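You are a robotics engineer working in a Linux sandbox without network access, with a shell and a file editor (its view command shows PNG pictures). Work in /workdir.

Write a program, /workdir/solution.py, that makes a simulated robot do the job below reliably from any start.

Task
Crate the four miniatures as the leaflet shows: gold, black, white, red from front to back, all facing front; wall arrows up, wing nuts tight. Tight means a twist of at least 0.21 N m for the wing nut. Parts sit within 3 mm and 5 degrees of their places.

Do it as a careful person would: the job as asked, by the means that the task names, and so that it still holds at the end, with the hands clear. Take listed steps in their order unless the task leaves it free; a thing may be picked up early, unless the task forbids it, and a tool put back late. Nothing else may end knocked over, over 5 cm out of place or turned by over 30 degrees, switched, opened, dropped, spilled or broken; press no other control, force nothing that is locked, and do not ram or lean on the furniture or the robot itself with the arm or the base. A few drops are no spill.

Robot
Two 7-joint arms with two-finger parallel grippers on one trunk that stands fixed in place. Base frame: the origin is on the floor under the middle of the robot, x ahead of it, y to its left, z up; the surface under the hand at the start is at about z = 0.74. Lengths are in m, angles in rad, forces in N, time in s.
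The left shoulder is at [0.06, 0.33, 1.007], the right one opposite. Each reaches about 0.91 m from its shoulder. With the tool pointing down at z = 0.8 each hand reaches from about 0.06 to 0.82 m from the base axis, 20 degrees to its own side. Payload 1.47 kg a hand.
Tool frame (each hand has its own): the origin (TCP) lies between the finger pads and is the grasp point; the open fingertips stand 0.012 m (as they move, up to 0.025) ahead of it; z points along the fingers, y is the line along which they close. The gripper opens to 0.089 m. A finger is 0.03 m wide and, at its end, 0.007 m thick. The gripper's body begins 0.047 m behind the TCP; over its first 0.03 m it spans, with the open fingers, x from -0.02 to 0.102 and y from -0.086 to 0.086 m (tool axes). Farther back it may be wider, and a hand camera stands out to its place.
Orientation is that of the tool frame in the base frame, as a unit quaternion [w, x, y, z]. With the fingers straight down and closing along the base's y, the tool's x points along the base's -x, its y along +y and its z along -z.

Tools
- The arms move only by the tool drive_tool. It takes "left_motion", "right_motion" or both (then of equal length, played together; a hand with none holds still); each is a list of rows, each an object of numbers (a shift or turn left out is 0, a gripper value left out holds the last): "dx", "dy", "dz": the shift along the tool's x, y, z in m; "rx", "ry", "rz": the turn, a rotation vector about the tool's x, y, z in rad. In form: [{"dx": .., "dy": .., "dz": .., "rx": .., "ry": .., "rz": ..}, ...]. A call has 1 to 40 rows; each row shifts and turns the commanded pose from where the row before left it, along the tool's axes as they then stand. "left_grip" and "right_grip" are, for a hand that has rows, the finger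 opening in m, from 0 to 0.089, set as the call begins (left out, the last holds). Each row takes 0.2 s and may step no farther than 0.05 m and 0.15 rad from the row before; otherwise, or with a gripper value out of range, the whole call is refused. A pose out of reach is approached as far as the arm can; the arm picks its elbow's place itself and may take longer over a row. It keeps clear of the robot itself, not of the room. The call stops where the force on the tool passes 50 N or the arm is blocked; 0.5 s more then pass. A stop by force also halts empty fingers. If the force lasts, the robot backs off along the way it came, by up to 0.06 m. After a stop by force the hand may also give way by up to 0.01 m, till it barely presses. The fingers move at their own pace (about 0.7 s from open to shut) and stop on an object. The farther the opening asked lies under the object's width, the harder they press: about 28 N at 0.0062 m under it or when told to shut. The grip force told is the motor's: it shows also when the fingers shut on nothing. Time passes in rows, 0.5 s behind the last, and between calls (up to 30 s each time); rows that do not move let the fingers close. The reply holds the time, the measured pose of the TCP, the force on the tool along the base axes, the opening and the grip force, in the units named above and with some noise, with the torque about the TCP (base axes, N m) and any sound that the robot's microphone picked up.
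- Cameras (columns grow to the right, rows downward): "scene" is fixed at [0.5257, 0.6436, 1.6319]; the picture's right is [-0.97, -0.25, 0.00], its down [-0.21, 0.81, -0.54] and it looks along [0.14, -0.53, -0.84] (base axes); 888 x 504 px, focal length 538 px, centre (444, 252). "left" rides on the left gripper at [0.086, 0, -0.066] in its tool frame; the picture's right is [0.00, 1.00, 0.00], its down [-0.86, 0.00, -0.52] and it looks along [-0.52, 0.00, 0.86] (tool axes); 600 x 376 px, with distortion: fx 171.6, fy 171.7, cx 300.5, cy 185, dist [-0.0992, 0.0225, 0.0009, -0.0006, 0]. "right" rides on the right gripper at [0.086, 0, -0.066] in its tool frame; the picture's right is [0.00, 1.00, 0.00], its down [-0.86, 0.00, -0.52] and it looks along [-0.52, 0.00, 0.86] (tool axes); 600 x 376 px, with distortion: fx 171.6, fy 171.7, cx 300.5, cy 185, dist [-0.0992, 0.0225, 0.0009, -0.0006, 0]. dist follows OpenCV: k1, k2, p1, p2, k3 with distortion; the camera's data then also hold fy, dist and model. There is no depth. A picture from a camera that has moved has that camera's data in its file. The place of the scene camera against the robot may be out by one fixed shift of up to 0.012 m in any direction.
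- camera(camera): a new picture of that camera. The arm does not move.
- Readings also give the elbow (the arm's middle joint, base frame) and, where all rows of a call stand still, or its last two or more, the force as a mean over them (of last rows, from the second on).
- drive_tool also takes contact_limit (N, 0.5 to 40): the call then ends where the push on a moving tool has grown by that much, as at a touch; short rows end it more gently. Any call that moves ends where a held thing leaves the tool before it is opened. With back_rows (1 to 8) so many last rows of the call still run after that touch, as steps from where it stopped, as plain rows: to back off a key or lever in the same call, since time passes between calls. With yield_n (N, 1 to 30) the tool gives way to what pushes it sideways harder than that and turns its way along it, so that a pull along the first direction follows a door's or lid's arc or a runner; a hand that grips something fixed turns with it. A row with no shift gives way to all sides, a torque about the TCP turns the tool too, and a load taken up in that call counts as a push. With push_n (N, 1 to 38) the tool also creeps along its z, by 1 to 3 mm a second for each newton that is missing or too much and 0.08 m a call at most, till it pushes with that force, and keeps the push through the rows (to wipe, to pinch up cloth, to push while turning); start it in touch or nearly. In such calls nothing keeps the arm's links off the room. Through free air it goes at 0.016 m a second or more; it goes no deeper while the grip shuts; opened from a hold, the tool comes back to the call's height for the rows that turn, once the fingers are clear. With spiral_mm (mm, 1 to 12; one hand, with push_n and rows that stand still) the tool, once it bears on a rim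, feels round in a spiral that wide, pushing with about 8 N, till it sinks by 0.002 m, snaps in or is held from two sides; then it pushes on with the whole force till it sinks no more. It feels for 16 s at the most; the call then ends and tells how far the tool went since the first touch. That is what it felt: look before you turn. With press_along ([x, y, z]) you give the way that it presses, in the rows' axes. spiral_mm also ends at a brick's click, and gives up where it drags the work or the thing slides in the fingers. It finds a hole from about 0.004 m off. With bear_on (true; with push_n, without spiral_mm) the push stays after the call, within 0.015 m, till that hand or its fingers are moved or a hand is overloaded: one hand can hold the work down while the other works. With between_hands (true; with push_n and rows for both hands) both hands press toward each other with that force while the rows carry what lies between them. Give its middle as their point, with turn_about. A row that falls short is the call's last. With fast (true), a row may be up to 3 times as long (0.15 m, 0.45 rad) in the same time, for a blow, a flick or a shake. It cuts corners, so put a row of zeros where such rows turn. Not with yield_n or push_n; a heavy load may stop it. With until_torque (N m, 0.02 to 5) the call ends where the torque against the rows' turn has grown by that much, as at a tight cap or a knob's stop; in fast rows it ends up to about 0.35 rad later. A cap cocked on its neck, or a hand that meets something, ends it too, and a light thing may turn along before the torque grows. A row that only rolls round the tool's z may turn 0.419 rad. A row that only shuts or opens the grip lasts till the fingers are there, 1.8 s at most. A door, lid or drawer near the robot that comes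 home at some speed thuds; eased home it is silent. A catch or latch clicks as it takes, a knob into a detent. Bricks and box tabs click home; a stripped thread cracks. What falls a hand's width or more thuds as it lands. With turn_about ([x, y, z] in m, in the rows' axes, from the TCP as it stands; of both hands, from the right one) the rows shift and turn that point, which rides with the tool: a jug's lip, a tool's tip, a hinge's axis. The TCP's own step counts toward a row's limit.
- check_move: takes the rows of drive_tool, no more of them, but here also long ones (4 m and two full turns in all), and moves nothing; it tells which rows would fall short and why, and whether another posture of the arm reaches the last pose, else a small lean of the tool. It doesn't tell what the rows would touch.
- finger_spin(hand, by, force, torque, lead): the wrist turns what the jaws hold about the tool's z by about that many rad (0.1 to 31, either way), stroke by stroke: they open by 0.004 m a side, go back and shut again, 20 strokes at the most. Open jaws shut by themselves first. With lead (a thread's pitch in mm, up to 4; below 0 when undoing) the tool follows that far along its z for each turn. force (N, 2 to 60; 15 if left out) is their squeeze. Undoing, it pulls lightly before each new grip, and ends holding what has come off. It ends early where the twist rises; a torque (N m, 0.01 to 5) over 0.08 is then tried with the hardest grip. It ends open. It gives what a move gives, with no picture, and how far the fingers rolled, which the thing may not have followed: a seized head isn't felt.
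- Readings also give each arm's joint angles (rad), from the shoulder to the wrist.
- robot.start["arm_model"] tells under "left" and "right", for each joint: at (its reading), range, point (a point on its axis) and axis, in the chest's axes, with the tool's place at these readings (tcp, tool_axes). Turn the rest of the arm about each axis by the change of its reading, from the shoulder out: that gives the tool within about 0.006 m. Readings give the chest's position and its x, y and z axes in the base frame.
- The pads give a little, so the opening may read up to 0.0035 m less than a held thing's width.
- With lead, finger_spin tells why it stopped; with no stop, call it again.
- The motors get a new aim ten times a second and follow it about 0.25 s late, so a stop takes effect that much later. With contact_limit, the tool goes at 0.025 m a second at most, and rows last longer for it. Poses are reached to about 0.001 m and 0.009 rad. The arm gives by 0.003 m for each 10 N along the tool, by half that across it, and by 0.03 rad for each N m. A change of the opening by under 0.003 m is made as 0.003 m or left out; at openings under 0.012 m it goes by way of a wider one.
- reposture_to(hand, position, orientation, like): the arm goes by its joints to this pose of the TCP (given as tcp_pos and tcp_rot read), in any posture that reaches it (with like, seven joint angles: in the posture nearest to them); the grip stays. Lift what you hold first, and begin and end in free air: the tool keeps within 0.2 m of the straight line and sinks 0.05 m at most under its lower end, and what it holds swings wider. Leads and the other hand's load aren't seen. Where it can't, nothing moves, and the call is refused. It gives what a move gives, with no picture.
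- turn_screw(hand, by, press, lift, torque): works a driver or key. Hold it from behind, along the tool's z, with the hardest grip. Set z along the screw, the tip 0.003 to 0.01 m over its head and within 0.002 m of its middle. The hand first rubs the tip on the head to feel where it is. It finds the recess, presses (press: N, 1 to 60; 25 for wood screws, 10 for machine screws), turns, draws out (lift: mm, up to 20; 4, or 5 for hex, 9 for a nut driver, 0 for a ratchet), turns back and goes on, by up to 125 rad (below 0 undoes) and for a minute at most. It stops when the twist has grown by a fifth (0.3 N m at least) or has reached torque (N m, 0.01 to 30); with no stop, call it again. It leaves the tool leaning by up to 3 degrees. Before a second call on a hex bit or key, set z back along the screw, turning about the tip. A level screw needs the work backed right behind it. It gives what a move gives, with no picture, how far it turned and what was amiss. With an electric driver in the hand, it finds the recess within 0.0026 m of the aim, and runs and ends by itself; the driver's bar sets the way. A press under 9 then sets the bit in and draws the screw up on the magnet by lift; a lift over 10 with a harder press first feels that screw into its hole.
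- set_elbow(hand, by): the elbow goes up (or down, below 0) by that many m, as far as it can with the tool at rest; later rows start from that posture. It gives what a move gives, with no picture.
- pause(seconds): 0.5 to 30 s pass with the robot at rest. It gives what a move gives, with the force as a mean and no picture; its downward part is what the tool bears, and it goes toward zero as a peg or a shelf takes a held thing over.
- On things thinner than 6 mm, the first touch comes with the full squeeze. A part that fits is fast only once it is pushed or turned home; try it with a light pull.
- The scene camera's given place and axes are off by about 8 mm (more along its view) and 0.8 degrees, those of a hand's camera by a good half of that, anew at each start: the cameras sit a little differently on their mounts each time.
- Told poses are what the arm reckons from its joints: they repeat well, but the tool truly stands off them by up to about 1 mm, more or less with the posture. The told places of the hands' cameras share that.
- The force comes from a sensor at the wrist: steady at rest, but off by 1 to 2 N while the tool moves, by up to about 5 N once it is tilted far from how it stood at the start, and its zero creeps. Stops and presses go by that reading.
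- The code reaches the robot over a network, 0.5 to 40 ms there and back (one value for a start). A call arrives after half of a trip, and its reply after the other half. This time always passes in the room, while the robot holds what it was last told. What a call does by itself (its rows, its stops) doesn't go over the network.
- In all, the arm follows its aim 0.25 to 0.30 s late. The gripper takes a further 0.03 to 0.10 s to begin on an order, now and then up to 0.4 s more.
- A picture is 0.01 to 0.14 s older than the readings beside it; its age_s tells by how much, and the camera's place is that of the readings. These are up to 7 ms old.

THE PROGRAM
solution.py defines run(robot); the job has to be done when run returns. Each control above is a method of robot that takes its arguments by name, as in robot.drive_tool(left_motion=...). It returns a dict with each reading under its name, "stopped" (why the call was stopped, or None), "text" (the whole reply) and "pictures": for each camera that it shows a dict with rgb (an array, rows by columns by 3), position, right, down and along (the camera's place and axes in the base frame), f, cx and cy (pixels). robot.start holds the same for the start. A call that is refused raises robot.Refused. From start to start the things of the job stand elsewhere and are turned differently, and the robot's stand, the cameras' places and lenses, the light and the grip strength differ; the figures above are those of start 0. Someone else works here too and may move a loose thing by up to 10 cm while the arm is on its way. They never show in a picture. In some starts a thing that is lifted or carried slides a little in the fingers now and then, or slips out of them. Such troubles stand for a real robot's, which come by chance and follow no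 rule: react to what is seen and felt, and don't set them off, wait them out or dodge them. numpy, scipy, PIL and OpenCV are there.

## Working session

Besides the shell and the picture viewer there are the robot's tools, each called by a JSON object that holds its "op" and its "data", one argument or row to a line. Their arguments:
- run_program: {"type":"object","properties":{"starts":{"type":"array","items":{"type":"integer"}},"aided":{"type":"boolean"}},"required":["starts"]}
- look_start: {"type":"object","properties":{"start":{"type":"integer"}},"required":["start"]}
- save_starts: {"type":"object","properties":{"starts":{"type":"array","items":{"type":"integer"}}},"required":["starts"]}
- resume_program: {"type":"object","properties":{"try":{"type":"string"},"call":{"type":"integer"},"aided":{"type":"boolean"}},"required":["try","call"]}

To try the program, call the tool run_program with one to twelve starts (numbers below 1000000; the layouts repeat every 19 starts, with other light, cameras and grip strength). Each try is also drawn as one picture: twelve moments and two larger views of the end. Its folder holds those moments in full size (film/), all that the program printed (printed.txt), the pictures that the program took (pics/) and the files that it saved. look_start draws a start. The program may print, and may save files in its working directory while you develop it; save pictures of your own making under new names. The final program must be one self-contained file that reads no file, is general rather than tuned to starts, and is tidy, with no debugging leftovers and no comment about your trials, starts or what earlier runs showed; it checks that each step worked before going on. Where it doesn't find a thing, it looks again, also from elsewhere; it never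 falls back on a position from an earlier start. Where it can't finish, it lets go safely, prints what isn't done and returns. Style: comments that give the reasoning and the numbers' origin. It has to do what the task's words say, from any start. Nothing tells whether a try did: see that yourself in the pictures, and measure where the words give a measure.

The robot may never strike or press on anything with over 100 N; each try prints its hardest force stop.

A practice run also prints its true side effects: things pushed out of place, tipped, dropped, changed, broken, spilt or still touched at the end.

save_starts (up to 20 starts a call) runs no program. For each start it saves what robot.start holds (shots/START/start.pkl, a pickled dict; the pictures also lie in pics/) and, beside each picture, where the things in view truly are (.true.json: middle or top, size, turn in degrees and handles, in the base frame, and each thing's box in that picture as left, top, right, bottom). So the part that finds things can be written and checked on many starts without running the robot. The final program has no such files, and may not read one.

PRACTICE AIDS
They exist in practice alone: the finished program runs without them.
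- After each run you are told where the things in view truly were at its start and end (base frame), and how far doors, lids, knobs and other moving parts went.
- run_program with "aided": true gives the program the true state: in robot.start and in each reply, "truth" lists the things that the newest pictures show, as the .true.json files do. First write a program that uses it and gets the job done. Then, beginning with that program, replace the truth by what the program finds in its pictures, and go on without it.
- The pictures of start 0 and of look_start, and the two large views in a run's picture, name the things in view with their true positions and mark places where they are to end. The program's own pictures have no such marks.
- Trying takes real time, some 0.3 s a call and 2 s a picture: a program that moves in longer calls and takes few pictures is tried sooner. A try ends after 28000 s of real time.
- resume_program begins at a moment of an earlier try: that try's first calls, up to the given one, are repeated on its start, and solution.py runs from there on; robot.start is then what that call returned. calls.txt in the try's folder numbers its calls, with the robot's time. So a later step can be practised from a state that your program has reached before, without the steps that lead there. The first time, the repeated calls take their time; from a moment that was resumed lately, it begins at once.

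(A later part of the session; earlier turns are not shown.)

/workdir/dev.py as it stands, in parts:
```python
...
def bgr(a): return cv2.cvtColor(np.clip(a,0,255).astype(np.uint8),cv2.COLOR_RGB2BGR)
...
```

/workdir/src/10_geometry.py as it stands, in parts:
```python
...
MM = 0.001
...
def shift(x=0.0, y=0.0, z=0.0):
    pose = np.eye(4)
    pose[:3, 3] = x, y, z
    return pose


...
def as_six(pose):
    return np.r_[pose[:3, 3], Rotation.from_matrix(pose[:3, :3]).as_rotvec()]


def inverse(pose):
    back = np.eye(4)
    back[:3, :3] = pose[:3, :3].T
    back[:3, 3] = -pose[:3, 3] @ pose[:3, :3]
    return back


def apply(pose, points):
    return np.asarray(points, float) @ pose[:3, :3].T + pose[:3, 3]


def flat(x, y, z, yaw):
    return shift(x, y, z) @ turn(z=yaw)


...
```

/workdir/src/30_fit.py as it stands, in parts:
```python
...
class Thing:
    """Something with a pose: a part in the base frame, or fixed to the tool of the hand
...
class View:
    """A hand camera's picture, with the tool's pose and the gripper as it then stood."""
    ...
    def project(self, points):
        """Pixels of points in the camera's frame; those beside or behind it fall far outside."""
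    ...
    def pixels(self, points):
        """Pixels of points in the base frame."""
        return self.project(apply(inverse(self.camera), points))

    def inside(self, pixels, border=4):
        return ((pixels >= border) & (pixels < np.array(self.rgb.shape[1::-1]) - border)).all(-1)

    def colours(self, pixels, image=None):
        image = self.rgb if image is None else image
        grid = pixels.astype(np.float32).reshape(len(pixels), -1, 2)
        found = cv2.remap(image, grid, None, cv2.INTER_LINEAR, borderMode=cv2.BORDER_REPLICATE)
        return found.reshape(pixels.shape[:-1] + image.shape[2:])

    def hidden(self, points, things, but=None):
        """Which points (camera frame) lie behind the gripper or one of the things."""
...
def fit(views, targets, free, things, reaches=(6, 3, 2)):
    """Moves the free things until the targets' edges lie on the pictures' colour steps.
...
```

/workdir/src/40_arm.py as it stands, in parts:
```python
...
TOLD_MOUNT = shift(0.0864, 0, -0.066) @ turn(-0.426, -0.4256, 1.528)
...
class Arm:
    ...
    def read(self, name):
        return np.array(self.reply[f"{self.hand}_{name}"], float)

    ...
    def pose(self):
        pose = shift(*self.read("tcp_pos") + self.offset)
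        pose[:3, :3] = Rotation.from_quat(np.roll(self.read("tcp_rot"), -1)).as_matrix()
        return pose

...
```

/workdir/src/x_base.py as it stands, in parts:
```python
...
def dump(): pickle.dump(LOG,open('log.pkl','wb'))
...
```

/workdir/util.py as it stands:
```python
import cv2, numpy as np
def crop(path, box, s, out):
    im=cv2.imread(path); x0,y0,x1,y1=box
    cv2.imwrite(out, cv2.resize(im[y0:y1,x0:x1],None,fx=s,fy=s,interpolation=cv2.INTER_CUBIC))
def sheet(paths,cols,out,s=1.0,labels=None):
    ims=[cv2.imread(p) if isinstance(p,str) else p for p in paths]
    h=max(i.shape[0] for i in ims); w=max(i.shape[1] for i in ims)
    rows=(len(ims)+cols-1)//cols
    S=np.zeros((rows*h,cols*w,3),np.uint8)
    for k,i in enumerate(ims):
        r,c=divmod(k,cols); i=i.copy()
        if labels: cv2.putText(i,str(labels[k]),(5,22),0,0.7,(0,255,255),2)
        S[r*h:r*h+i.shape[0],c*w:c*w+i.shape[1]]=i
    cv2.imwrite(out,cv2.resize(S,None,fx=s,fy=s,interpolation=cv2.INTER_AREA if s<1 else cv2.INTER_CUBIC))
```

{"op": "run_program", "data": {
  "starts": [22,23,26,27,29,30,32,33,34,35,36,37],
  "aided": true
}}

```text
start 22: the program ran to its end; ended at 45 s after 31 calls; force stops 0; side effects: none; picture: runs/011_start22/film.png
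truly, at the start (base frame, m): gold framed miniature middle [0.467, 0.17, 0.794], turned -90.0 degrees; crate wall middle [0.547, 0.335, 0.805], turned -90.0 degrees; black framed miniature middle [0.307, 0.17, 0.794], turned -90.0 degrees; crate wall middle [0.467, 0.335, 0.805], turned -90.0 degrees; white framed miniature middle [0.547, 0.17, 0.794], turned -90.0 degrees; crate wall middle [0.387, 0.335, 0.805], turned -90.0 degrees; red framed miniature middle [0.387, 0.17, 0.794], turned -90.0 degrees; crate wall middle [0.307, 0.335, 0.805], turned -90.0 degrees; black foam comb middle [0.342, -0.15, 0.762], turned -90.0 degrees; blue foam comb middle [0.507, -0.15, 0.761], turned -90.0 degrees; lid batten middle [0.349, -0.015, 0.755], turned 0.0 degrees; black foam comb middle [0.265, -0.362, 0.762], turned -166.0 degrees; blue foam comb middle [0.507, -0.208, 0.761], turned -90.0 degrees; lid batten middle [0.297, -0.015, 0.755], turned 0.0 degrees; crate lid middle [0.487, -0.345, 0.763], turned -90.0 degrees; wing nut middle [0.431, -0.471, 0.747], turned -83.0 degrees
truly, at the end (base frame, m): gold framed miniature middle [0.467, 0.17, 0.794], turned -90.0 degrees; crate wall middle [0.547, 0.335, 0.805], turned -90.0 degrees; black framed miniature middle [0.307, 0.17, 0.794], turned -90.0 degrees; crate wall middle [0.467, 0.335, 0.805], turned -90.0 degrees; white framed miniature middle [0.547, 0.17, 0.794], turned -90.0 degrees; crate wall middle [0.387, 0.335, 0.805], turned -90.0 degrees; red framed miniature middle [0.387, 0.17, 0.794], turned -90.0 degrees; crate wall middle [0.307, 0.335, 0.805], turned -90.0 degrees; black foam comb middle [0.342, -0.15, 0.762], turned -90.0 degrees; blue foam comb middle [0.507, -0.15, 0.761], turned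 -90.0 degrees; lid batten middle [0.349, -0.015, 0.755], turned 0.0 degrees; black foam comb middle [0.265, -0.362, 0.762], turned -166.0 degrees; blue foam comb middle [0.507, -0.208, 0.761], turned -90.0 degrees; lid batten middle [0.297, -0.015, 0.755], turned 0.0 degrees; crate lid middle [0.487, -0.345, 0.763], turned -90.0 degrees; wing nut middle [0.431, -0.471, 0.747], turned -83.0 degrees

start 23: the program ran to its end; ended at 40 s after 28 calls; force stops 0; side effects: none; picture: runs/011_start23/film.png
truly, at the start (base frame, m): gold framed miniature middle [0.567, 0.27, 0.794], turned -90.0 degrees; crate wall middle [0.647, 0.435, 0.805], turned -90.0 degrees; black framed miniature middle [0.407, 0.27, 0.794], turned -90.0 degrees; crate wall middle [0.567, 0.435, 0.805], turned -90.0 degrees; white framed miniature middle [0.647, 0.27, 0.794], turned -90.0 degrees; crate wall middle [0.487, 0.435, 0.805], turned -90.0 degrees; red framed miniature middle [0.487, 0.27, 0.794], turned -90.0 degrees; crate wall middle [0.407, 0.435, 0.805], turned -90.0 degrees; black foam comb middle [0.442, -0.05, 0.762], turned -90.0 degrees; blue foam comb middle [0.607, -0.05, 0.761], turned -90.0 degrees; lid batten middle [0.449, 0.085, 0.755], turned 0.0 degrees; black foam comb middle [0.375, -0.251, 0.762], turned -27.0 degrees; blue foam comb middle [0.607, -0.108, 0.761], turned -90.0 degrees; lid batten middle [0.397, 0.085, 0.755], turned 0.0 degrees; crate lid middle [0.645, -0.261, 0.763], turned 12.0 degrees; wing nut middle [0.51, -0.165, 0.755], turned -161.0 degrees
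truly, at the end (base frame, m): gold framed miniature middle [0.567, 0.27, 0.794], turned -90.0 degrees; crate wall middle [0.647, 0.435, 0.805], turned -90.0 degrees; black framed miniature middle [0.407, 0.27, 0.794], turned -90.0 degrees; crate wall middle [0.567, 0.435, 0.805], turned -90.0 degrees; white framed miniature middle [0.647, 0.27, 0.794], turned -90.0 degrees; crate wall middle [0.487, 0.435, 0.805], turned -90.0 degrees; red framed miniature middle [0.487, 0.27, 0.794], turned -90.0 degrees; crate wall middle [0.407, 0.435, 0.805], turned -90.0 degrees; black foam comb middle [0.442, -0.05, 0.762], turned -90.0 degrees; blue foam comb middle [0.607, -0.05, 0.761], turned -90.0 degrees; lid batten middle [0.449, 0.085, 0.755], turned 0.0 degrees; black foam comb middle [0.375, -0.251, 0.762], turned -27.0 degrees; blue foam comb middle [0.607, -0.108, 0.761], turned -90.0 degrees; lid batten middle [0.397, 0.085, 0.755], turned 0.0 degrees; crate lid middle [0.645, -0.261, 0.763], turned 12.0 degrees; wing nut middle [0.51, -0.165, 0.755], turned -161.0 degrees

start 26: the program ran to its end; ended at 41 s after 29 calls; force stops 0; side effects: none; picture: runs/011_start26/film.png
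truly, at the start (base frame, m): gold framed miniature middle [0.617, 0.22, 0.794], turned -90.0 degrees; crate wall middle [0.697, 0.385, 0.805], turned -90.0 degrees; black framed miniature middle [0.457, 0.22, 0.794], turned -90.0 degrees; crate wall middle [0.617, 0.385, 0.805], turned -90.0 degrees; white framed miniature middle [0.697, 0.22, 0.794], turned -90.0 degrees; crate wall middle [0.537, 0.385, 0.805], turned -90.0 degrees; red framed miniature middle [0.537, 0.22, 0.794], turned -90.0 degrees; crate wall middle [0.457, 0.385, 0.805], turned -90.0 degrees; black foam comb middle [0.492, -0.1, 0.762], turned -90.0 degrees; blue foam comb middle [0.657, -0.1, 0.761], turned -90.0 degrees; lid batten middle [0.499, 0.035, 0.755], turned 0.0 degrees; black foam comb middle [0.492, -0.158, 0.762], turned -90.0 degrees; blue foam comb middle [0.657, -0.158, 0.761], turned -90.0 degrees; lid batten middle [0.447, 0.035, 0.755], turned 0.0 degrees; crate lid middle [0.716, -0.33, 0.763], turned 103.0 degrees; wing nut middle [0.583, -0.402, 0.748], turned -106.0 degrees
truly, at the end (base frame, m): gold framed miniature middle [0.617, 0.22, 0.794], turned -90.0 degrees; crate wall middle [0.697, 0.385, 0.805], turned -90.0 degrees; black framed miniature middle [0.457, 0.22, 0.794], turned -90.0 degrees; crate wall middle [0.617, 0.385, 0.805], turned -90.0 degrees; white framed miniature middle [0.697, 0.22, 0.794], turned -90.0 degrees; crate wall middle [0.537, 0.385, 0.805], turned -90.0 degrees; red framed miniature middle [0.537, 0.22, 0.794], turned -90.0 degrees; crate wall middle [0.457, 0.385, 0.805], turned -90.0 degrees; black foam comb middle [0.492, -0.1, 0.762], turned -90.0 degrees; blue foam comb middle [0.657, -0.1, 0.761], turned -90.0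 degrees; lid batten middle [0.499, 0.035, 0.755], turned 0.0 degrees; black foam comb middle [0.492, -0.158, 0.762], turned -90.0 degrees; blue foam comb middle [0.657, -0.158, 0.761], turned -90.0 degrees; lid batten middle [0.447, 0.035, 0.755], turned 0.0 degrees; crate lid middle [0.716, -0.33, 0.763], turned 103.0 degrees; wing nut middle [0.583, -0.402, 0.748], turned -106.0 degrees

start 27: the program ran to its end; ended at 45 s after 31 calls; force stops 0; side effects: none; picture: runs/011_start27/film.png
truly, at the start (base frame, m): gold framed miniature middle [0.467, 0.22, 0.794], turned -90.0 degrees; crate wall middle [0.547, 0.385, 0.805], turned -90.0 degrees; black framed miniature middle [0.307, 0.22, 0.794], turned -90.0 degrees; crate wall middle [0.467, 0.385, 0.805], turned -90.0 degrees; white framed miniature middle [0.547, 0.22, 0.794], turned -90.0 degrees; crate wall middle [0.387, 0.385, 0.805], turned -90.0 degrees; red framed miniature middle [0.387, 0.22, 0.794], turned -90.0 degrees; crate wall middle [0.307, 0.385, 0.805], turned -90.0 degrees; black foam comb middle [0.342, -0.1, 0.762], turned -90.0 degrees; blue foam comb middle [0.507, -0.1, 0.761], turned -90.0 degrees; lid batten middle [0.349, 0.035, 0.755], turned 0.0 degrees; black foam comb middle [0.342, -0.158, 0.762], turned -90.0 degrees; blue foam comb middle [0.5, -0.177, 0.761], turned 94.0 degrees; lid batten middle [0.275, 0.224, 0.755], turned -179.0 degrees; crate lid middle [0.492, -0.326, 0.763], turned -102.0 degrees; wing nut middle [0.331, -0.426, 0.747], turned 81.0 degrees
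truly, at the end (base frame, m): gold framed miniature middle [0.467, 0.22, 0.794], turned -90.0 degrees; black framed miniature middle [0.307, 0.22, 0.794], turned -90.0 degrees; crate wall middle [0.467, 0.385, 0.805], turned -90.0 degrees; white framed miniature middle [0.547, 0.22, 0.794], turned -90.0 degrees; crate wall middle [0.387, 0.385, 0.805], turned -90.0 degrees; red framed miniature middle [0.387, 0.22, 0.794], turned -90.0 degrees; crate wall middle [0.307, 0.385, 0.805], turned -90.0 degrees; black foam comb middle [0.342, -0.1, 0.762], turned -90.0 degrees; blue foam comb middle [0.507, -0.1, 0.761], turned -90.0 degrees; lid batten middle [0.349, 0.035, 0.755], turned 0.0 degrees; black foam comb middle [0.342, -0.158, 0.762], turned -90.0 degrees; blue foam comb middle [0.5, -0.177, 0.761], turned 94.0 degrees; lid batten middle [0.275, 0.224, 0.755], turned -179.0 degrees; crate lid middle [0.492, -0.326, 0.763], turned -102.0 degrees; wing nut middle [0.331, -0.426, 0.747], turned 81.0 degrees; wing nut middle [0.348, -0.243, 0.756], turned -49.0 degrees

start 29: the program ran to its end; ended at 44 s after 29 calls; force stops 0; side effects: none; picture: runs/011_start29/film.png
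truly, at the start (base frame, m): gold framed miniature middle [0.517, 0.22, 0.794], turned -90.0 degrees; crate wall middle [0.597, 0.385, 0.805], turned -90.0 degrees; black framed miniature middle [0.357, 0.22, 0.794], turned -90.0 degrees; crate wall middle [0.517, 0.385, 0.805], turned -90.0 degrees; white framed miniature middle [0.597, 0.22, 0.794], turned -90.0 degrees; crate wall middle [0.437, 0.385, 0.805], turned -90.0 degrees; red framed miniature middle [0.437, 0.22, 0.794], turned -90.0 degrees; crate wall middle [0.357, 0.385, 0.805], turned -90.0 degrees; black foam comb middle [0.392, -0.1, 0.762], turned -90.0 degrees; blue foam comb middle [0.557, -0.1, 0.761], turned -90.0 degrees; lid batten middle [0.399, 0.035, 0.755], turned 0.0 degrees; black foam comb middle [0.392, -0.158, 0.762], turned -90.0 degrees; blue foam comb middle [0.557, -0.158, 0.761], turned -90.0 degrees; lid batten middle [0.304, 0.11, 0.752], turned 173.0 degrees; crate lid middle [0.518, -0.389, 0.763], turned -100.0 degrees; wing nut middle [0.488, -0.224, 0.756], turned 170.0 degrees
truly, at the end (base frame, m): gold framed miniature middle [0.517, 0.22, 0.794], turned -90.0 degrees; crate wall middle [0.597, 0.385, 0.805], turned -90.0 degrees; black framed miniature middle [0.357, 0.22, 0.794], turned -90.0 degrees; crate wall middle [0.517, 0.385, 0.805], turned -90.0 degrees; white framed miniature middle [0.597, 0.22, 0.794], turned -90.0 degrees; crate wall middle [0.437, 0.385, 0.805], turned -90.0 degrees; red framed miniature middle [0.437, 0.22, 0.794], turned -90.0 degrees; crate wall middle [0.357, 0.385, 0.805], turned -90.0 degrees; black foam comb middle [0.392, -0.1, 0.762], turned -90.0 degrees; blue foam comb middle [0.557, -0.1, 0.761], turned -90.0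 degrees; lid batten middle [0.399, 0.035, 0.755], turned 0.0 degrees; black foam comb middle [0.392, -0.158, 0.762], turned -90.0 degrees; blue foam comb middle [0.557, -0.158, 0.761], turned -90.0 degrees; lid batten middle [0.304, 0.11, 0.752], turned 173.0 degrees; crate lid middle [0.518, -0.389, 0.763], turned -100.0 degrees; wing nut middle [0.488, -0.224, 0.756], turned 170.0 degrees

start 30: the program ran to its end; ended at 40 s after 28 calls; force stops 0; side effects: none; picture: runs/011_start30/film.png
truly, at the start (base frame, m): gold framed miniature middle [0.567, 0.27, 0.794], turned -90.0 degrees; crate wall middle [0.647, 0.435, 0.805], turned -90.0 degrees; black framed miniature middle [0.407, 0.27, 0.794], turned -90.0 degrees; crate wall middle [0.567, 0.435, 0.805], turned -90.0 degrees; white framed miniature middle [0.647, 0.27, 0.794], turned -90.0 degrees; crate wall middle [0.487, 0.435, 0.805], turned -90.0 degrees; red framed miniature middle [0.487, 0.27, 0.794], turned -90.0 degrees; crate wall middle [0.407, 0.435, 0.805], turned -90.0 degrees; black foam comb middle [0.442, -0.05, 0.762], turned -90.0 degrees; blue foam comb middle [0.638, -0.051, 0.761], turned 84.0 degrees; lid batten middle [0.449, 0.085, 0.755], turned 0.0 degrees; black foam comb middle [0.595, -0.104, 0.762], turned -92.0 degrees; blue foam comb middle [0.386, -0.216, 0.761], turned 20.0 degrees; lid batten middle [0.397, 0.085, 0.755], turned 0.0 degrees; crate lid middle [0.63, -0.319, 0.763], turned -78.0 degrees; wing nut middle [0.613, -0.184, 0.756], turned -103.0 degrees
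truly, at the end (base frame, m): gold framed miniature middle [0.567, 0.27, 0.794], turned -90.0 degrees; crate wall middle [0.647, 0.435, 0.805], turned -90.0 degrees; black framed miniature middle [0.407, 0.27, 0.794], turned -90.0 degrees; crate wall middle [0.567, 0.435, 0.805], turned -90.0 degrees; white framed miniature middle [0.647, 0.27, 0.794], turned -90.0 degrees; crate wall middle [0.487, 0.435, 0.805], turned -90.0 degrees; red framed miniature middle [0.487, 0.27, 0.794], turned -90.0 degrees; crate wall middle [0.407, 0.435, 0.805], turned -90.0 degrees; black foam comb middle [0.442, -0.05, 0.762], turned -90.0 degrees; blue foam comb middle [0.638, -0.051, 0.761], turned 84.0 degrees; lid batten middle [0.449, 0.085, 0.755], turned 0.0 degrees; black foam comb middle [0.595, -0.104, 0.762], turned -92.0 degrees; blue foam comb middle [0.386, -0.216, 0.761], turned 20.0 degrees; lid batten middle [0.397, 0.085, 0.755], turned 0.0 degrees; crate lid middle [0.63, -0.319, 0.763], turned -78.0 degrees; wing nut middle [0.613, -0.184, 0.756], turned -103.0 degrees

start 32: the program ran to its end; ended at 41 s after 28 calls; force stops 0; side effects: none; picture: runs/011_start32/film.png
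truly, at the start (base frame, m): gold framed miniature middle [0.517, 0.27, 0.794], turned -90.0 degrees; crate wall middle [0.597, 0.435, 0.805], turned -90.0 degrees; black framed miniature middle [0.357, 0.27, 0.794], turned -90.0 degrees; crate wall middle [0.517, 0.435, 0.805], turned -90.0 degrees; white framed miniature middle [0.597, 0.27, 0.794], turned -90.0 degrees; crate wall middle [0.437, 0.435, 0.805], turned -90.0 degrees; red framed miniature middle [0.437, 0.27, 0.794], turned -90.0 degrees; crate wall middle [0.357, 0.435, 0.805], turned -90.0 degrees; black foam comb middle [0.392, -0.05, 0.762], turned -90.0 degrees; blue foam comb middle [0.557, -0.05, 0.761], turned -90.0 degrees; lid batten middle [0.399, 0.085, 0.755], turned 0.0 degrees; black foam comb middle [0.345, -0.11, 0.762], turned 89.0 degrees; blue foam comb middle [0.557, -0.108, 0.761], turned -90.0 degrees; lid batten middle [0.314, 0.068, 0.755], turned -159.0 degrees; crate lid middle [0.623, -0.267, 0.763], turned 1.0 degrees; wing nut middle [0.391, -0.357, 0.746], turned 48.0 degrees
truly, at the end (base frame, m): gold framed miniature middle [0.517, 0.27, 0.794], turned -90.0 degrees; crate wall middle [0.597, 0.435, 0.805], turned -90.0 degrees; black framed miniature middle [0.357, 0.27, 0.794], turned -90.0 degrees; crate wall middle [0.517, 0.435, 0.805], turned -90.0 degrees; white framed miniature middle [0.597, 0.27, 0.794], turned -90.0 degrees; crate wall middle [0.437, 0.435, 0.805], turned -90.0 degrees; red framed miniature middle [0.437, 0.27, 0.794], turned -90.0 degrees; crate wall middle [0.357, 0.435, 0.805], turned -90.0 degrees; black foam comb middle [0.392, -0.05, 0.762], turned -90.0 degrees; blue foam comb middle [0.557, -0.05, 0.761], turned -90.0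 degrees; lid batten middle [0.399, 0.085, 0.755], turned 0.0 degrees; black foam comb middle [0.345, -0.11, 0.762], turned 89.0 degrees; blue foam comb middle [0.557, -0.108, 0.761], turned -90.0 degrees; lid batten middle [0.314, 0.068, 0.755], turned -159.0 degrees; crate lid middle [0.623, -0.267, 0.763], turned 1.0 degrees; wing nut middle [0.391, -0.357, 0.746], turned 48.0 degrees

start 33: the program ran to its end; ended at 43 s after 29 calls; force stops 0; side effects: none; picture: runs/011_start33/film.png
truly, at the start (base frame, m): gold framed miniature middle [0.567, 0.22, 0.794], turned -90.0 degrees; crate wall middle [0.647, 0.385, 0.805], turned -90.0 degrees; black framed miniature middle [0.407, 0.22, 0.794], turned -90.0 degrees; crate wall middle [0.567, 0.385, 0.805], turned -90.0 degrees; white framed miniature middle [0.647, 0.22, 0.794], turned -90.0 degrees; crate wall middle [0.487, 0.385, 0.805], turned -90.0 degrees; red framed miniature middle [0.487, 0.22, 0.794], turned -90.0 degrees; crate wall middle [0.407, 0.385, 0.805], turned -90.0 degrees; black foam comb middle [0.442, -0.1, 0.762], turned -90.0 degrees; blue foam comb middle [0.607, -0.1, 0.761], turned -90.0 degrees; lid batten middle [0.449, 0.035, 0.755], turned 0.0 degrees; black foam comb middle [0.442, -0.158, 0.762], turned -90.0 degrees; blue foam comb middle [0.607, -0.158, 0.761], turned -90.0 degrees; lid batten middle [0.397, 0.035, 0.755], turned 0.0 degrees; crate lid middle [0.662, -0.337, 0.763], turned 118.0 degrees; wing nut middle [0.484, -0.305, 0.755], turned -56.0 degrees
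truly, at the end (base frame, m): gold framed miniature middle [0.567, 0.22, 0.794], turned -90.0 degrees; crate wall middle [0.647, 0.385, 0.805], turned -90.0 degrees; black framed miniature middle [0.407, 0.22, 0.794], turned -90.0 degrees; crate wall middle [0.567, 0.385, 0.805], turned -90.0 degrees; white framed miniature middle [0.647, 0.22, 0.794], turned -90.0 degrees; crate wall middle [0.487, 0.385, 0.805], turned -90.0 degrees; red framed miniature middle [0.487, 0.22, 0.794], turned -90.0 degrees; crate wall middle [0.407, 0.385, 0.805], turned -90.0 degrees; black foam comb middle [0.442, -0.1, 0.762], turned -90.0 degrees; blue foam comb middle [0.607, -0.1, 0.761], turned -90.0 degrees; lid batten middle [0.449, 0.035, 0.755], turned 0.0 degrees; black foam comb middle [0.442, -0.158, 0.762], turned -90.0 degrees; blue foam comb middle [0.607, -0.158, 0.761], turned -90.0 degrees; lid batten middle [0.397, 0.035, 0.755], turned 0.0 degrees; crate lid middle [0.662, -0.337, 0.763], turned 118.0 degrees; wing nut middle [0.484, -0.305, 0.755], turned -56.0 degrees

start 34: the program ran to its end; ended at 37 s after 28 calls; force stops 0; side effects: none; picture: runs/011_start34/film.png
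truly, at the start (base frame, m): gold framed miniature middle [0.567, 0.27, 0.794], turned -90.0 degrees; crate wall middle [0.647, 0.435, 0.805], turned -90.0 degrees; black framed miniature middle [0.407, 0.27, 0.794], turned -90.0 degrees; crate wall middle [0.567, 0.435, 0.805], turned -90.0 degrees; white framed miniature middle [0.647, 0.27, 0.794], turned -90.0 degrees; crate wall middle [0.487, 0.435, 0.805], turned -90.0 degrees; red framed miniature middle [0.487, 0.27, 0.794], turned -90.0 degrees; crate wall middle [0.407, 0.435, 0.805], turned -90.0 degrees; black foam comb middle [0.442, -0.05, 0.762], turned -90.0 degrees; blue foam comb middle [0.656, -0.059, 0.761], turned -93.0 degrees; lid batten middle [0.471, 0.097, 0.755], turned 179.0 degrees; black foam comb middle [0.331, -0.143, 0.753], turned 8.0 degrees; blue foam comb middle [0.607, -0.108, 0.761], turned -90.0 degrees; lid batten middle [0.397, 0.085, 0.755], turned 0.0 degrees; crate lid middle [0.637, -0.244, 0.763], turned 16.0 degrees; wing nut middle [0.441, -0.199, 0.756], turned -151.0 degrees
truly, at the end (base frame, m): gold framed miniature middle [0.567, 0.27, 0.794], turned -90.0 degrees; crate wall middle [0.647, 0.435, 0.805], turned -90.0 degrees; black framed miniature middle [0.407, 0.27, 0.794], turned -90.0 degrees; crate wall middle [0.567, 0.435, 0.805], turned -90.0 degrees; white framed miniature middle [0.647, 0.27, 0.794], turned -90.0 degrees; crate wall middle [0.487, 0.435, 0.805], turned -90.0 degrees; red framed miniature middle [0.487, 0.27, 0.794], turned -90.0 degrees; crate wall middle [0.407, 0.435, 0.805], turned -90.0 degrees; black foam comb middle [0.442, -0.05, 0.762], turned -90.0 degrees; blue foam comb middle [0.656, -0.059, 0.761], turned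 -93.0 degrees; lid batten middle [0.471, 0.097, 0.755], turned 179.0 degrees; black foam comb middle [0.331, -0.143, 0.753], turned 8.0 degrees; blue foam comb middle [0.607, -0.108, 0.761], turned -90.0 degrees; lid batten middle [0.397, 0.085, 0.755], turned 0.0 degrees; crate lid middle [0.637, -0.244, 0.763], turned 16.0 degrees; wing nut middle [0.441, -0.199, 0.756], turned -151.0 degrees

start 35: the program ran to its end; ended at 39 s after 28 calls; force stops 0; side effects: none; picture: runs/011_start35/film.png
truly, at the start (base frame, m): gold framed miniature middle [0.617, 0.27, 0.794], turned -90.0 degrees; crate wall middle [0.697, 0.435, 0.805], turned -90.0 degrees; black framed miniature middle [0.457, 0.27, 0.794], turned -90.0 degrees; crate wall middle [0.617, 0.435, 0.805], turned -90.0 degrees; white framed miniature middle [0.697, 0.27, 0.794], turned -90.0 degrees; crate wall middle [0.537, 0.435, 0.805], turned -90.0 degrees; red framed miniature middle [0.537, 0.27, 0.794], turned -90.0 degrees; crate wall middle [0.457, 0.435, 0.805], turned -90.0 degrees; black foam comb middle [0.492, -0.05, 0.762], turned -90.0 degrees; blue foam comb middle [0.682, -0.044, 0.761], turned -97.0 degrees; lid batten middle [0.499, 0.085, 0.755], turned 0.0 degrees; black foam comb middle [0.492, -0.108, 0.762], turned -90.0 degrees; blue foam comb middle [0.657, -0.108, 0.761], turned -90.0 degrees; lid batten middle [0.447, 0.085, 0.755], turned 0.0 degrees; crate lid middle [0.604, -0.26, 0.763], turned 175.0 degrees; wing nut middle [0.477, -0.17, 0.758], turned 0.0 degrees
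truly, at the end (base frame, m): gold framed miniature middle [0.617, 0.27, 0.794], turned -90.0 degrees; crate wall middle [0.697, 0.435, 0.805], turned -90.0 degrees; black framed miniature middle [0.457, 0.27, 0.794], turned -90.0 degrees; crate wall middle [0.617, 0.435, 0.805], turned -90.0 degrees; white framed miniature middle [0.697, 0.27, 0.794], turned -90.0 degrees; crate wall middle [0.537, 0.435, 0.805], turned -90.0 degrees; red framed miniature middle [0.537, 0.27, 0.794], turned -90.0 degrees; crate wall middle [0.457, 0.435, 0.805], turned -90.0 degrees; black foam comb middle [0.492, -0.05, 0.762], turned -90.0 degrees; blue foam comb middle [0.682, -0.044, 0.761], turned -97.0 degrees; lid batten middle [0.499, 0.085, 0.755], turned 0.0 degrees; black foam comb middle [0.492, -0.108, 0.762], turned -90.0 degrees; blue foam comb middle [0.657, -0.108, 0.761], turned -90.0 degrees; lid batten middle [0.447, 0.085, 0.755], turned 0.0 degrees; crate lid middle [0.604, -0.26, 0.763], turned 175.0 degrees; wing nut middle [0.477, -0.17, 0.758], turned 0.0 degrees

start 36: the program ran to its end; ended at 43 s after 29 calls; force stops 0; side effects: none; picture: runs/011_start36/film.png
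truly, at the start (base frame, m): gold framed miniature middle [0.567, 0.22, 0.794], turned -90.0 degrees; crate wall middle [0.647, 0.385, 0.805], turned -90.0 degrees; black framed miniature middle [0.407, 0.22, 0.794], turned -90.0 degrees; crate wall middle [0.567, 0.385, 0.805], turned -90.0 degrees; white framed miniature middle [0.647, 0.22, 0.794], turned -90.0 degrees; crate wall middle [0.487, 0.385, 0.805], turned -90.0 degrees; red framed miniature middle [0.487, 0.22, 0.794], turned -90.0 degrees; crate wall middle [0.407, 0.385, 0.805], turned -90.0 degrees; black foam comb middle [0.442, -0.1, 0.762], turned -90.0 degrees; blue foam comb middle [0.607, -0.1, 0.761], turned -90.0 degrees; lid batten middle [0.449, 0.035, 0.755], turned 0.0 degrees; black foam comb middle [0.356, -0.262, 0.761], turned -21.0 degrees; blue foam comb middle [0.562, -0.197, 0.761], turned -54.0 degrees; lid batten middle [0.397, 0.035, 0.755], turned 0.0 degrees; crate lid middle [0.581, -0.411, 0.762], turned 113.0 degrees; wing nut middle [0.427, -0.22, 0.758], turned 0.0 degrees
truly, at the end (base frame, m): gold framed miniature middle [0.567, 0.22, 0.794], turned -90.0 degrees; crate wall middle [0.647, 0.385, 0.805], turned -90.0 degrees; black framed miniature middle [0.407, 0.22, 0.794], turned -90.0 degrees; crate wall middle [0.567, 0.385, 0.805], turned -90.0 degrees; white framed miniature middle [0.647, 0.22, 0.794], turned -90.0 degrees; crate wall middle [0.487, 0.385, 0.805], turned -90.0 degrees; red framed miniature middle [0.487, 0.22, 0.794], turned -90.0 degrees; crate wall middle [0.407, 0.385, 0.805], turned -90.0 degrees; black foam comb middle [0.442, -0.1, 0.762], turned -90.0 degrees; blue foam comb middle [0.607, -0.1, 0.761], turned -90.0 degrees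; lid batten middle [0.449, 0.035, 0.755], turned 0.0 degrees; black foam comb middle [0.356, -0.262, 0.761], turned -21.0 degrees; blue foam comb middle [0.562, -0.197, 0.761], turned -54.0 degrees; lid batten middle [0.397, 0.035, 0.755], turned 0.0 degrees; crate lid middle [0.581, -0.411, 0.762], turned 113.0 degrees; wing nut middle [0.427, -0.22, 0.758], turned 0.0 degrees

start 37: the program ran to its end; ended at 38 s after 28 calls; force stops 0; side effects: none; picture: runs/011_start37/film.png
truly, at the start (base frame, m): gold framed miniature middle [0.617, 0.27, 0.794], turned -90.0 degrees; crate wall middle [0.697, 0.435, 0.805], turned -90.0 degrees; black framed miniature middle [0.457, 0.27, 0.794], turned -90.0 degrees; crate wall middle [0.617, 0.435, 0.805], turned -90.0 degrees; white framed miniature middle [0.697, 0.27, 0.794], turned -90.0 degrees; crate wall middle [0.537, 0.435, 0.805], turned -90.0 degrees; red framed miniature middle [0.537, 0.27, 0.794], turned -90.0 degrees; crate wall middle [0.457, 0.435, 0.805], turned -90.0 degrees; black foam comb middle [0.492, -0.05, 0.762], turned -90.0 degrees; blue foam comb middle [0.657, -0.05, 0.761], turned -90.0 degrees; lid batten middle [0.499, 0.085, 0.755], turned 0.0 degrees; black foam comb middle [0.492, -0.108, 0.762], turned -90.0 degrees; blue foam comb middle [0.692, -0.118, 0.761], turned -91.0 degrees; lid batten middle [0.403, 0.165, 0.753], turned -170.0 degrees; crate lid middle [0.711, -0.309, 0.763], turned -110.0 degrees; wing nut middle [0.478, -0.203, 0.755], turned 69.0 degrees
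truly, at the end (base frame, m): gold framed miniature middle [0.617, 0.27, 0.794], turned -90.0 degrees; crate wall middle [0.697, 0.435, 0.805], turned -90.0 degrees; black framed miniature middle [0.457, 0.27, 0.794], turned -90.0 degrees; crate wall middle [0.617, 0.435, 0.805], turned -90.0 degrees; white framed miniature middle [0.697, 0.27, 0.794], turned -90.0 degrees; crate wall middle [0.537, 0.435, 0.805], turned -90.0 degrees; red framed miniature middle [0.537, 0.27, 0.794], turned -90.0 degrees; crate wall middle [0.457, 0.435, 0.805], turned -90.0 degrees; black foam comb middle [0.492, -0.05, 0.762], turned -90.0 degrees; blue foam comb middle [0.657, -0.05, 0.761], turned -90.0 degrees; lid batten middle [0.499, 0.085, 0.755], turned 0.0 degrees; black foam comb middle [0.492, -0.108, 0.762], turned -90.0 degrees; blue foam comb middle [0.692, -0.118, 0.761], turned -91.0 degrees; lid batten middle [0.403, 0.165, 0.753], turned -170.0 degrees; crate lid middle [0.711, -0.309, 0.763], turned -110.0 degrees; wing nut middle [0.478, -0.203, 0.755], turned 69.0 degrees
```

```bash
cd /workdir; grep -E 'False|unreach|wall' runs/011*/out.txt
```

```text
runs/011_start23/out.txt:wall right [ 0.39958781 -0.22        1.02366947]
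runs/011_start30/out.txt:wall right [ 0.39958781 -0.22        1.02366947]
runs/011_start32/out.txt:wall right [ 0.39958781 -0.22        1.02366947]
runs/011_start34/out.txt:wall right [ 0.39958781 -0.22        1.02366947]
runs/011_start35/out.txt:wall right [ 0.39958781 -0.22        1.02366947]
runs/011_start37/out.txt:wall right [ 0.39958781 -0.22        1.02366947]
```

```bash
cd /workdir; cat >> dev.py <<'EOF'
RUNS={int(d.split('start')[1])%19:d for d in sorted(glob.glob('/workdir/runs/009_*')+glob.glob('/workdir/runs/010_*')+glob.glob('/workdir/runs/011_*'))}
def mkview(e,mount):
    v=View(dict(rgb=e['rgb'],f=e['focal'][0],fy=e['focal'][1],cx=e['centre'][0]+.5,cy=e['centre'][1]+.5,dist=e['lens']),e['h'],mount,e['tool'],e['opening']); v.tag=e['tag']; return v
def load(i):
    M={h:Thing('mount',TOLD_MOUNT.copy()) for h in ('left','right')}
    return [mkview(e,M[e['h']]) for e in pickle.load(open(RUNS[i]+'/log.pkl','rb'))],M
def truth(i):
    T={}
    for f in glob.glob('/workdir/shots/%d/pics/*.true.json'%i):
        for t in json.load(open(f))['things']: T[(t['name'],tuple(t['centre']))]=t
    return list(T.values())
def true_board(i):
    g=[t for t in truth(i) if t['name'].startswith('gold')][0]; return flat(g['centre'][0]-.04,g['centre'][1]-.185,.749,0)
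EOF
python - <<'EOF'
from dev import *
ims=[]
for i in (3,8):
    V,M=load(i); v=[v for v in V if v.tag=='wall'][0]; b=true_board(i); im=cv2.resize(bgr(v.rgb),None,fx=1.4,fy=1.4)
    for x in np.arange(0,1.21,.2):
        for z in np.arange(.8,1.81,.2):
            u=v.pixels(np.array([[x,b[1,3]-.6,z]]))[0]*1.4; cv2.circle(im,(int(u[0]),int(u[1])),2,(0,255,255),-1); cv2.putText(im,'%.1f,%.1f'%(x,z),(int(u[0]),int(u[1])),0,.33,(0,255,255))
    ims.append(im)
sheet(ims,2,'v/a.png')
EOF
```

```text
(no output)
```

View /workdir/v/a.png

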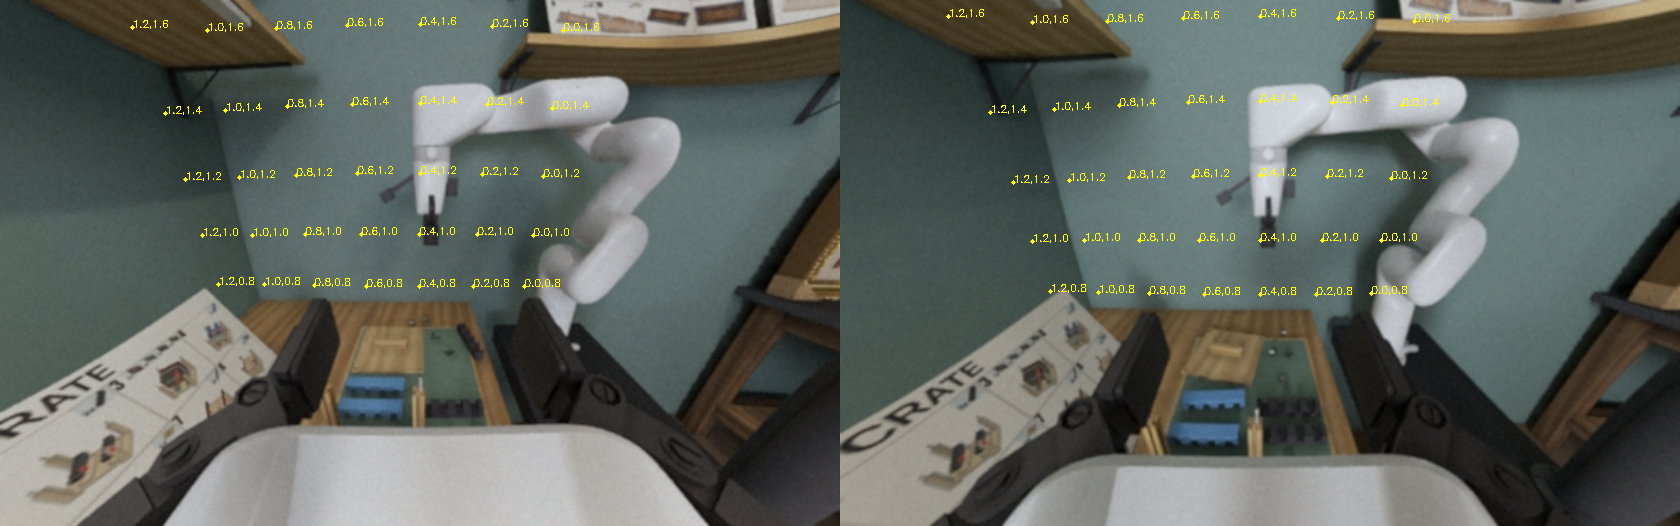

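```bash
cd /workdir; cat > t7.py <<'EOF'
from dev import *
def kind(n): return {'framed':'miniature','black foam':'black comb','blue foam':'blue comb','wall':'wall','batten':'batten','crate lid':'lid','nut':'nut'}[[k for k in ('framed','black foam','blue foam','wall','batten','crate lid','nut') if k in n][0]]
def true_things(i):
    things=[]
    for t in truth(i):
        k=kind(t['name'])
        yaw=np.radians(t['yaw'])+(np.pi/2 if t['size'][1]>t['size'][0] or k=='lid' else 0)
        th=Thing(k,flat(*t['centre'][:2],t['foot_top_z'][0],yaw)); th.name=t['name']; th.t=t; things.append(th)
    return things
if __name__=='__main__':
  CAL={}
  for i in sorted(RUNS):
    V,M=load(i); b=true_board(i); board=Thing('board',b.copy()); crate=Thing('crate',b@shift(.058,0,0))
    things=[t for t in true_things(i) if t.kind!='nut']+[board,crate]
    for m in M.values(): m.pose=m.pose@shift(0,0,-.003)
    VC=[v for v in V if v.tag in('crate','first')]
    t=time.time()
    free={crate:[.004,.004,.003,.002,.002,.02],board:[.004,.004,.003,.002,.002,.02],M['left']:[.005]*3+[.01]*3,M['right']:[.005]*3+[.01]*3}
    s=fit(VC,[crate,board]+[v.gripper for v in VC],free,things,(10,6,4,2,2))
    print(i,'crate',as_six(inverse(b)@crate.pose)*1000,'board',as_six(inverse(b)@board.pose)[:3]*1000,'%.2f %.2f %.2f'%(s[0][0],s[1][0],np.mean([x[0] for x in s[2:]])),*[as_six(inverse(TOLD_MOUNT)@m.pose)*1000 for m in M.values()],'%.1fs'%(time.time()-t))
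    CAL[i]=({h:m.pose for h,m in M.items()},crate.pose,board.pose)
  pickle.dump(CAL,open('cal.pkl','wb'))
EOF
python t7.py | sed 's/  */ /g'
```

```text
0 crate [58.34 -0.18 -0.37 -0.45 -1.15 -0.38] board [ 0.26 -0.01 -0.49] 0.73 0.77 0.62 [-0.82 -0.73 5.04 4.49 0.2 0.62] [-5.07 -2.05 -6.91 -7.72 1.84 -8.28] 2.9s
1 crate [58.91 -0.08 -1.36 -0.07 -1.2 -2.53] board [ 1.03 -0.09 -1.06] 0.76 0.82 0.67 [ 0.9 2.31 -7.27 0.35 2.86 -0.15] [ 4.97 -0.95 -3.18 -6.89 -0.52 -5. ] 2.9s
2 crate [57.43 -0.01 -1.21 1.96 0.7 0.61] board [-0.57 -0.33 -0.9 ] 0.76 0.83 0.67 [-3.58 0.4 -6.74 1.67 -0.67 -3.07] [-0.3 2.06 -0.08 4.9 1.98 3.71] 2.9s
3 crate [57.9 0.44 -1.06 1.64 -0.34 0.17] board [-0.11 0.37 -0.9 ] 0.75 0.81 0.62 [-2.82 3.94 -3.91 6.78 -1.79 -0.39] [ -0.89 2.68 9.13 5.5 -10.22 0.99] 2.8s
4 crate [57.54 2.37 -1.66 4.76 2.36 1.45] board [-0.6 1.92 -1.08] 0.71 0.84 0.62 [ 1.26 -1.71 -9.62 -3.45 8.62 7.38] [ 4.45 -4.39 7.33 7.92 -1.06 -5.85] 2.9s
5 crate [59.39 0.56 -0.13 1.87 -2.43 1.14] board [ 1.6 0.32 -0.31] 0.72 0.76 0.57 [-0.88 -1.55 1.64 1.58 -0.76 -2.63] [-0.79 5.33 7.4 -1.5 -0.79 -4.64] 2.9s
6 crate [57.6 1.1 -1.04 2.24 0.71 1.28] board [-0.49 0.6 -0.7 ] 0.74 0.84 0.63 [-2.52 2.12 -1.42 -5.72 11.19 -6.81] [ 6.52 -1.74 -4.41 4.84 3.37 -1.83] 2.9s
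7 crate [59.01 1.18 -2.2 1.31 -0.54 0.32] board [ 0.74 1.19 -1.68] 0.70 0.77 0.64 [ 2.33 -3.08 -4.19 -8.29 4.71 9.44] [-0.48 -3.64 2.81 -4.52 0.08 -5.48] 3.0s
8 crate [57.9 -0.61 -1.03 1.94 -0.1 -0.97] board [-0. -0.65 -0.84] 0.74 0.83 0.65 [ 2.27 -3.44 -2.76 -3.14 0.78 6.21] [ 2.85 3.13 -0.06 6.51 4.14 -0.86] 3.0s
9 crate [58.15 1.29 -0.74 3.95 1.39 -1.62] board [ 0.49 0.98 -0.81] 0.74 0.84 0.64 [-3.16 -1.86 -4.01 5.82 -4.44 4.21] [ 0.26 -3. -5.14 -5.27 -7.88 2.53] 2.5s
10 crate [57.93 1.09 0.94 2.22 -3.19 -0.33] board [-0.29 0.73 1.97] 0.63 0.61 0.39 [ 1.81 1.86 5.5 -6.27 8.8 7.04] [-4.38 -0.13 4.73 10.33 -3.85 2.58] 2.9s
11 crate [58.64 0.27 -1.63 1.29 0.27 0.28] board [ 0.8 -0.06 -1.59] 0.72 0.83 0.66 [ 6. 4.11 -3.56 -3.54 -3.03 0.49] [-1.34 -0.17 -2.06 2.08 -5.19 -6.43] 2.9s
13 crate [57.56 1.52 -1.41 4.44 0.94 0.84] board [-0.41 1.24 -1.07] 0.75 0.85 0.63 [-2.49 -6.76 6.19 -7.3 -2.36 4.57] [-0.79 0.2 -0.26 -1.24 0.76 0.52] 2.9s
14 crate [58.24 1.48 -0.44 2.45 -1.11 -1.27] board [0.44 1.35 0.1 ] 0.72 0.77 0.63 [ 3.81 -2.22 4.16 -2.33 -0.45 -0.69] [ 4.43 5.34 -7.36 5.76 0.45 3.39] 2.9s
15 crate [58.01 -0.09 -0.68 2.01 1.09 -2.88] board [ 0.29 -0.44 -0.42] 0.73 0.83 0.66 [-2.91 -4.08 1.43 3.63 3.58 2.26] [ 3.26 0.25 -4.67 0.9 2.41 10.03] 2.9s
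16 crate [57.73 0.68 -1.41 2.5 0.07 -0.75] board [-0.26 0.41 -1.27] 0.74 0.81 0.67 [-0. -6.28 -4.63 3.79 -2.98 -7.7 ] [ 4.37 3.11 2.92 -7.17 -3.08 -0.03] 2.9s
17 crate [57.94 1.19 -0.72 4.53 -1.73 1.22] board [ 0.03 0.77 -0.7 ] 0.72 0.78 0.52 [ 2.37 -0.22 -13.15 11.68 1.31 3.53] [-2.1 -0.45 8.64 -1.06 8.4 -0.67] 2.9s
18 crate [58.06 0.18 -0.27 2.09 -0.84 -2.23] board [ 0.35 0.24 -0.44] 0.69 0.77 0.62 [ 2.97 -1.26 0.17 -4.45 5.46 3.74] [ 2.67 1.72 -4.37 4.6 -6.7 0.98] 2.9s
```

```bash
cd /workdir; python - <<'EOF'
s=open('t7.py').read()
s=s.replace("    s=fit(VC,[crate,board]+[v.gripper for v in VC],free,things,(10,6,4,2,2))","    fit(VC,[crate,board],free,things,(14,9,5,3))\n    s=fit(VC,[crate,board]+[v.gripper for v in VC],free,things,(8,5,3,2))").replace("m.pose@shift(0,0,-.003)","m.pose")
open('t7.py','w').write(s)
EOF
python t7.py | sed 's/  */ /g' | cut -c1-200 | awk '{print}' | sed -n '6p;11p;17p'
cat > t8.py <<'EOF'
from t7 import *
CAL=pickle.load(open('cal.pkl','rb'))
def scene(i):
    V,M=load(i); mp,c,b=CAL[i]
    for h in M: M[h].pose=mp[h]
    return V,Thing('crate',c),Thing('board',b)
if __name__=='__main__':
  S={}
  for i in sorted(RUNS):
    V,crate,board=scene(i); things=true_things(i); solid=[t for t in things if t.kind!='nut']+[crate,board]
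    for v in V:
        if v.tag=='wall': continue
        def samp(pose,P,th=None):
            Pc=apply(inverse(v.camera)@pose,P); uv=v.project(Pc); ok=v.inside(uv)&~v.hidden(Pc,solid)&(np.linalg.norm(Pc,axis=1)<.4)
            return v.colours(uv[ok]) if ok.sum()>3 else None
        G=lambda xs,ys,z:np.array([(x,y,z) for x in xs for y in ys])*MM
        m=samp(board.pose,G(np.arange(-150,150,10),np.arange(-410,410,10),1))
        if m is None: continue
        m=np.median(m,0)
        def add(k,c):
            if c is None: return
            l=np.log((np.median(c,0)+3)/(m+3)); S.setdefault(k,[]).append([l[1],l[0]-l[1],l[2]-l[1]])
        add('table',samp(board.pose,G(np.arange(-150,150,10),np.arange(-560,-450,10),-8)))
        add('roomwall',samp(board.pose,G(np.arange(-150,150,10),np.arange(-700,-620,10),-8)))
        add('floor',samp(crate.pose,G(np.arange(-60,60,10),(-5,0,5),23)))
        for t in things:
            if t.t['tilt']>5: continue
            top=t.shape.corners[:,2].max()/MM+1
            if t.kind=='lid': add(t.kind,samp(t.pose,G(np.arange(-70,70,10),(-60,-40,40,60),6)))
            elif t.kind=='black comb': add(t.kind,samp(t.pose,G((-32,0,32),(-5,0,5),top)))
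            elif t.kind in('blue comb','batten'): add(t.kind,samp(t.pose,G(np.arange(-50,50,10),(-3,0,3),top)))
            elif t.kind=='miniature': add(t.name,samp(t.pose,G(np.arange(-50,50,10),(-2,0,2),top)))
            elif t.kind=='wall': add(t.kind,samp(t.pose,G(np.arange(-50,50,10),(0,),top)))
  for k,a in S.items():
    a=np.array(a); print('%-24s'%k,len(a),*[np.percentile(a[:,j],[2,15,50,85,98]) for j in range(3)])
EOF
python t8.py
```

```text
5 crate [59.44 0.58 -0.17 1.82 -3.37 1.32] board [ 1.61 0.26 -0.25] 0.72 0.76 0.58 [-0.89 -1.53 1.65 1.67 -0.68 -2.72] [-0.86 5.73 7.49 -0.09 -0.56 -4.71] 4.5s
10 crate [57.93 1.44 -2.03 1.98 0.15 0.65] board [-0.15 1.51 -1.92] 0.75 0.80 0.60 [ 7.36 4.87 17.07 -5.08 -0.37 0.21] [-4.64 -1.61 7.28 7.89 -3.39 1.56] 4.6s
17 crate [57.9 1.15 -0.4 4.46 -1.35 1.14] board [ 0.01 0.81 -0.33] 0.73 0.79 0.52 [ 2.29 0.2 -13.9 12.41 1.46 3.59] [-2.05 -0.35 8.49 -0.9 8.2 -0.54] 4.5s
gold framed miniature    131 [-0.07  0.14  0.36  0.62  0.88] [0.22 0.35 0.45 0.49 0.52] [-1.02 -0.93 -0.81 -0.53 -0.28]
black framed miniature   145 [-1.   -0.84 -0.2   0.03  0.31] [0.19 0.21 0.23 0.27 0.37] [-0.09  0.09  0.14  0.16  0.18]
wall                     218 [0.22 0.43 0.58 0.7  0.79] [0.2  0.26 0.29 0.33 0.37] [-0.19 -0.15 -0.11 -0.07 -0.03]
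red framed miniature     155 [-0.83 -0.63 -0.34  0.32  0.74] [0.33 0.59 1.08 1.28 1.37] [-0.01  0.02  0.09  0.18  0.2 ]
black comb               272 [-0.66 -0.61 -0.52 -0.42 -0.35] [0.16 0.18 0.21 0.23 0.25] [0.15 0.17 0.18 0.2  0.22]
blue comb                307 [0.19 0.26 0.35 0.45 0.52] [-0.23 -0.21 -0.19 -0.17 -0.15] [0.4  0.41 0.42 0.44 0.46]
table                    65 [-0.25 -0.13 -0.04  0.03  0.11] [0.38 0.41 0.43 0.45 0.45] [-0.27 -0.26 -0.24 -0.23 -0.21]
roomwall                 35 [-0.2   0.04  0.28  0.37  0.51] [0.01 0.03 0.03 0.05 0.06] [0.09 0.12 0.14 0.14 0.16]
lid                      74 [0.06 0.23 0.32 0.42 0.56] [0.32 0.33 0.35 0.37 0.38] [-0.2  -0.19 -0.18 -0.17 -0.15]
floor                    171 [0.15 0.27 0.39 0.49 0.57] [0.3  0.34 0.37 0.39 0.41] [-0.23 -0.22 -0.19 -0.17 -0.15]
batten                   305 [-0.66 -0.53 -0.37 -0.17 -0.01] [0.35 0.41 0.47 0.51 0.55] [-0.14 -0.1  -0.04  0.03  0.09]
white framed miniature   128 [0.59 0.75 0.84 0.92 0.97] [0.12 0.14 0.17 0.19 0.21] [0.09 0.12 0.14 0.17 0.2 ]
```

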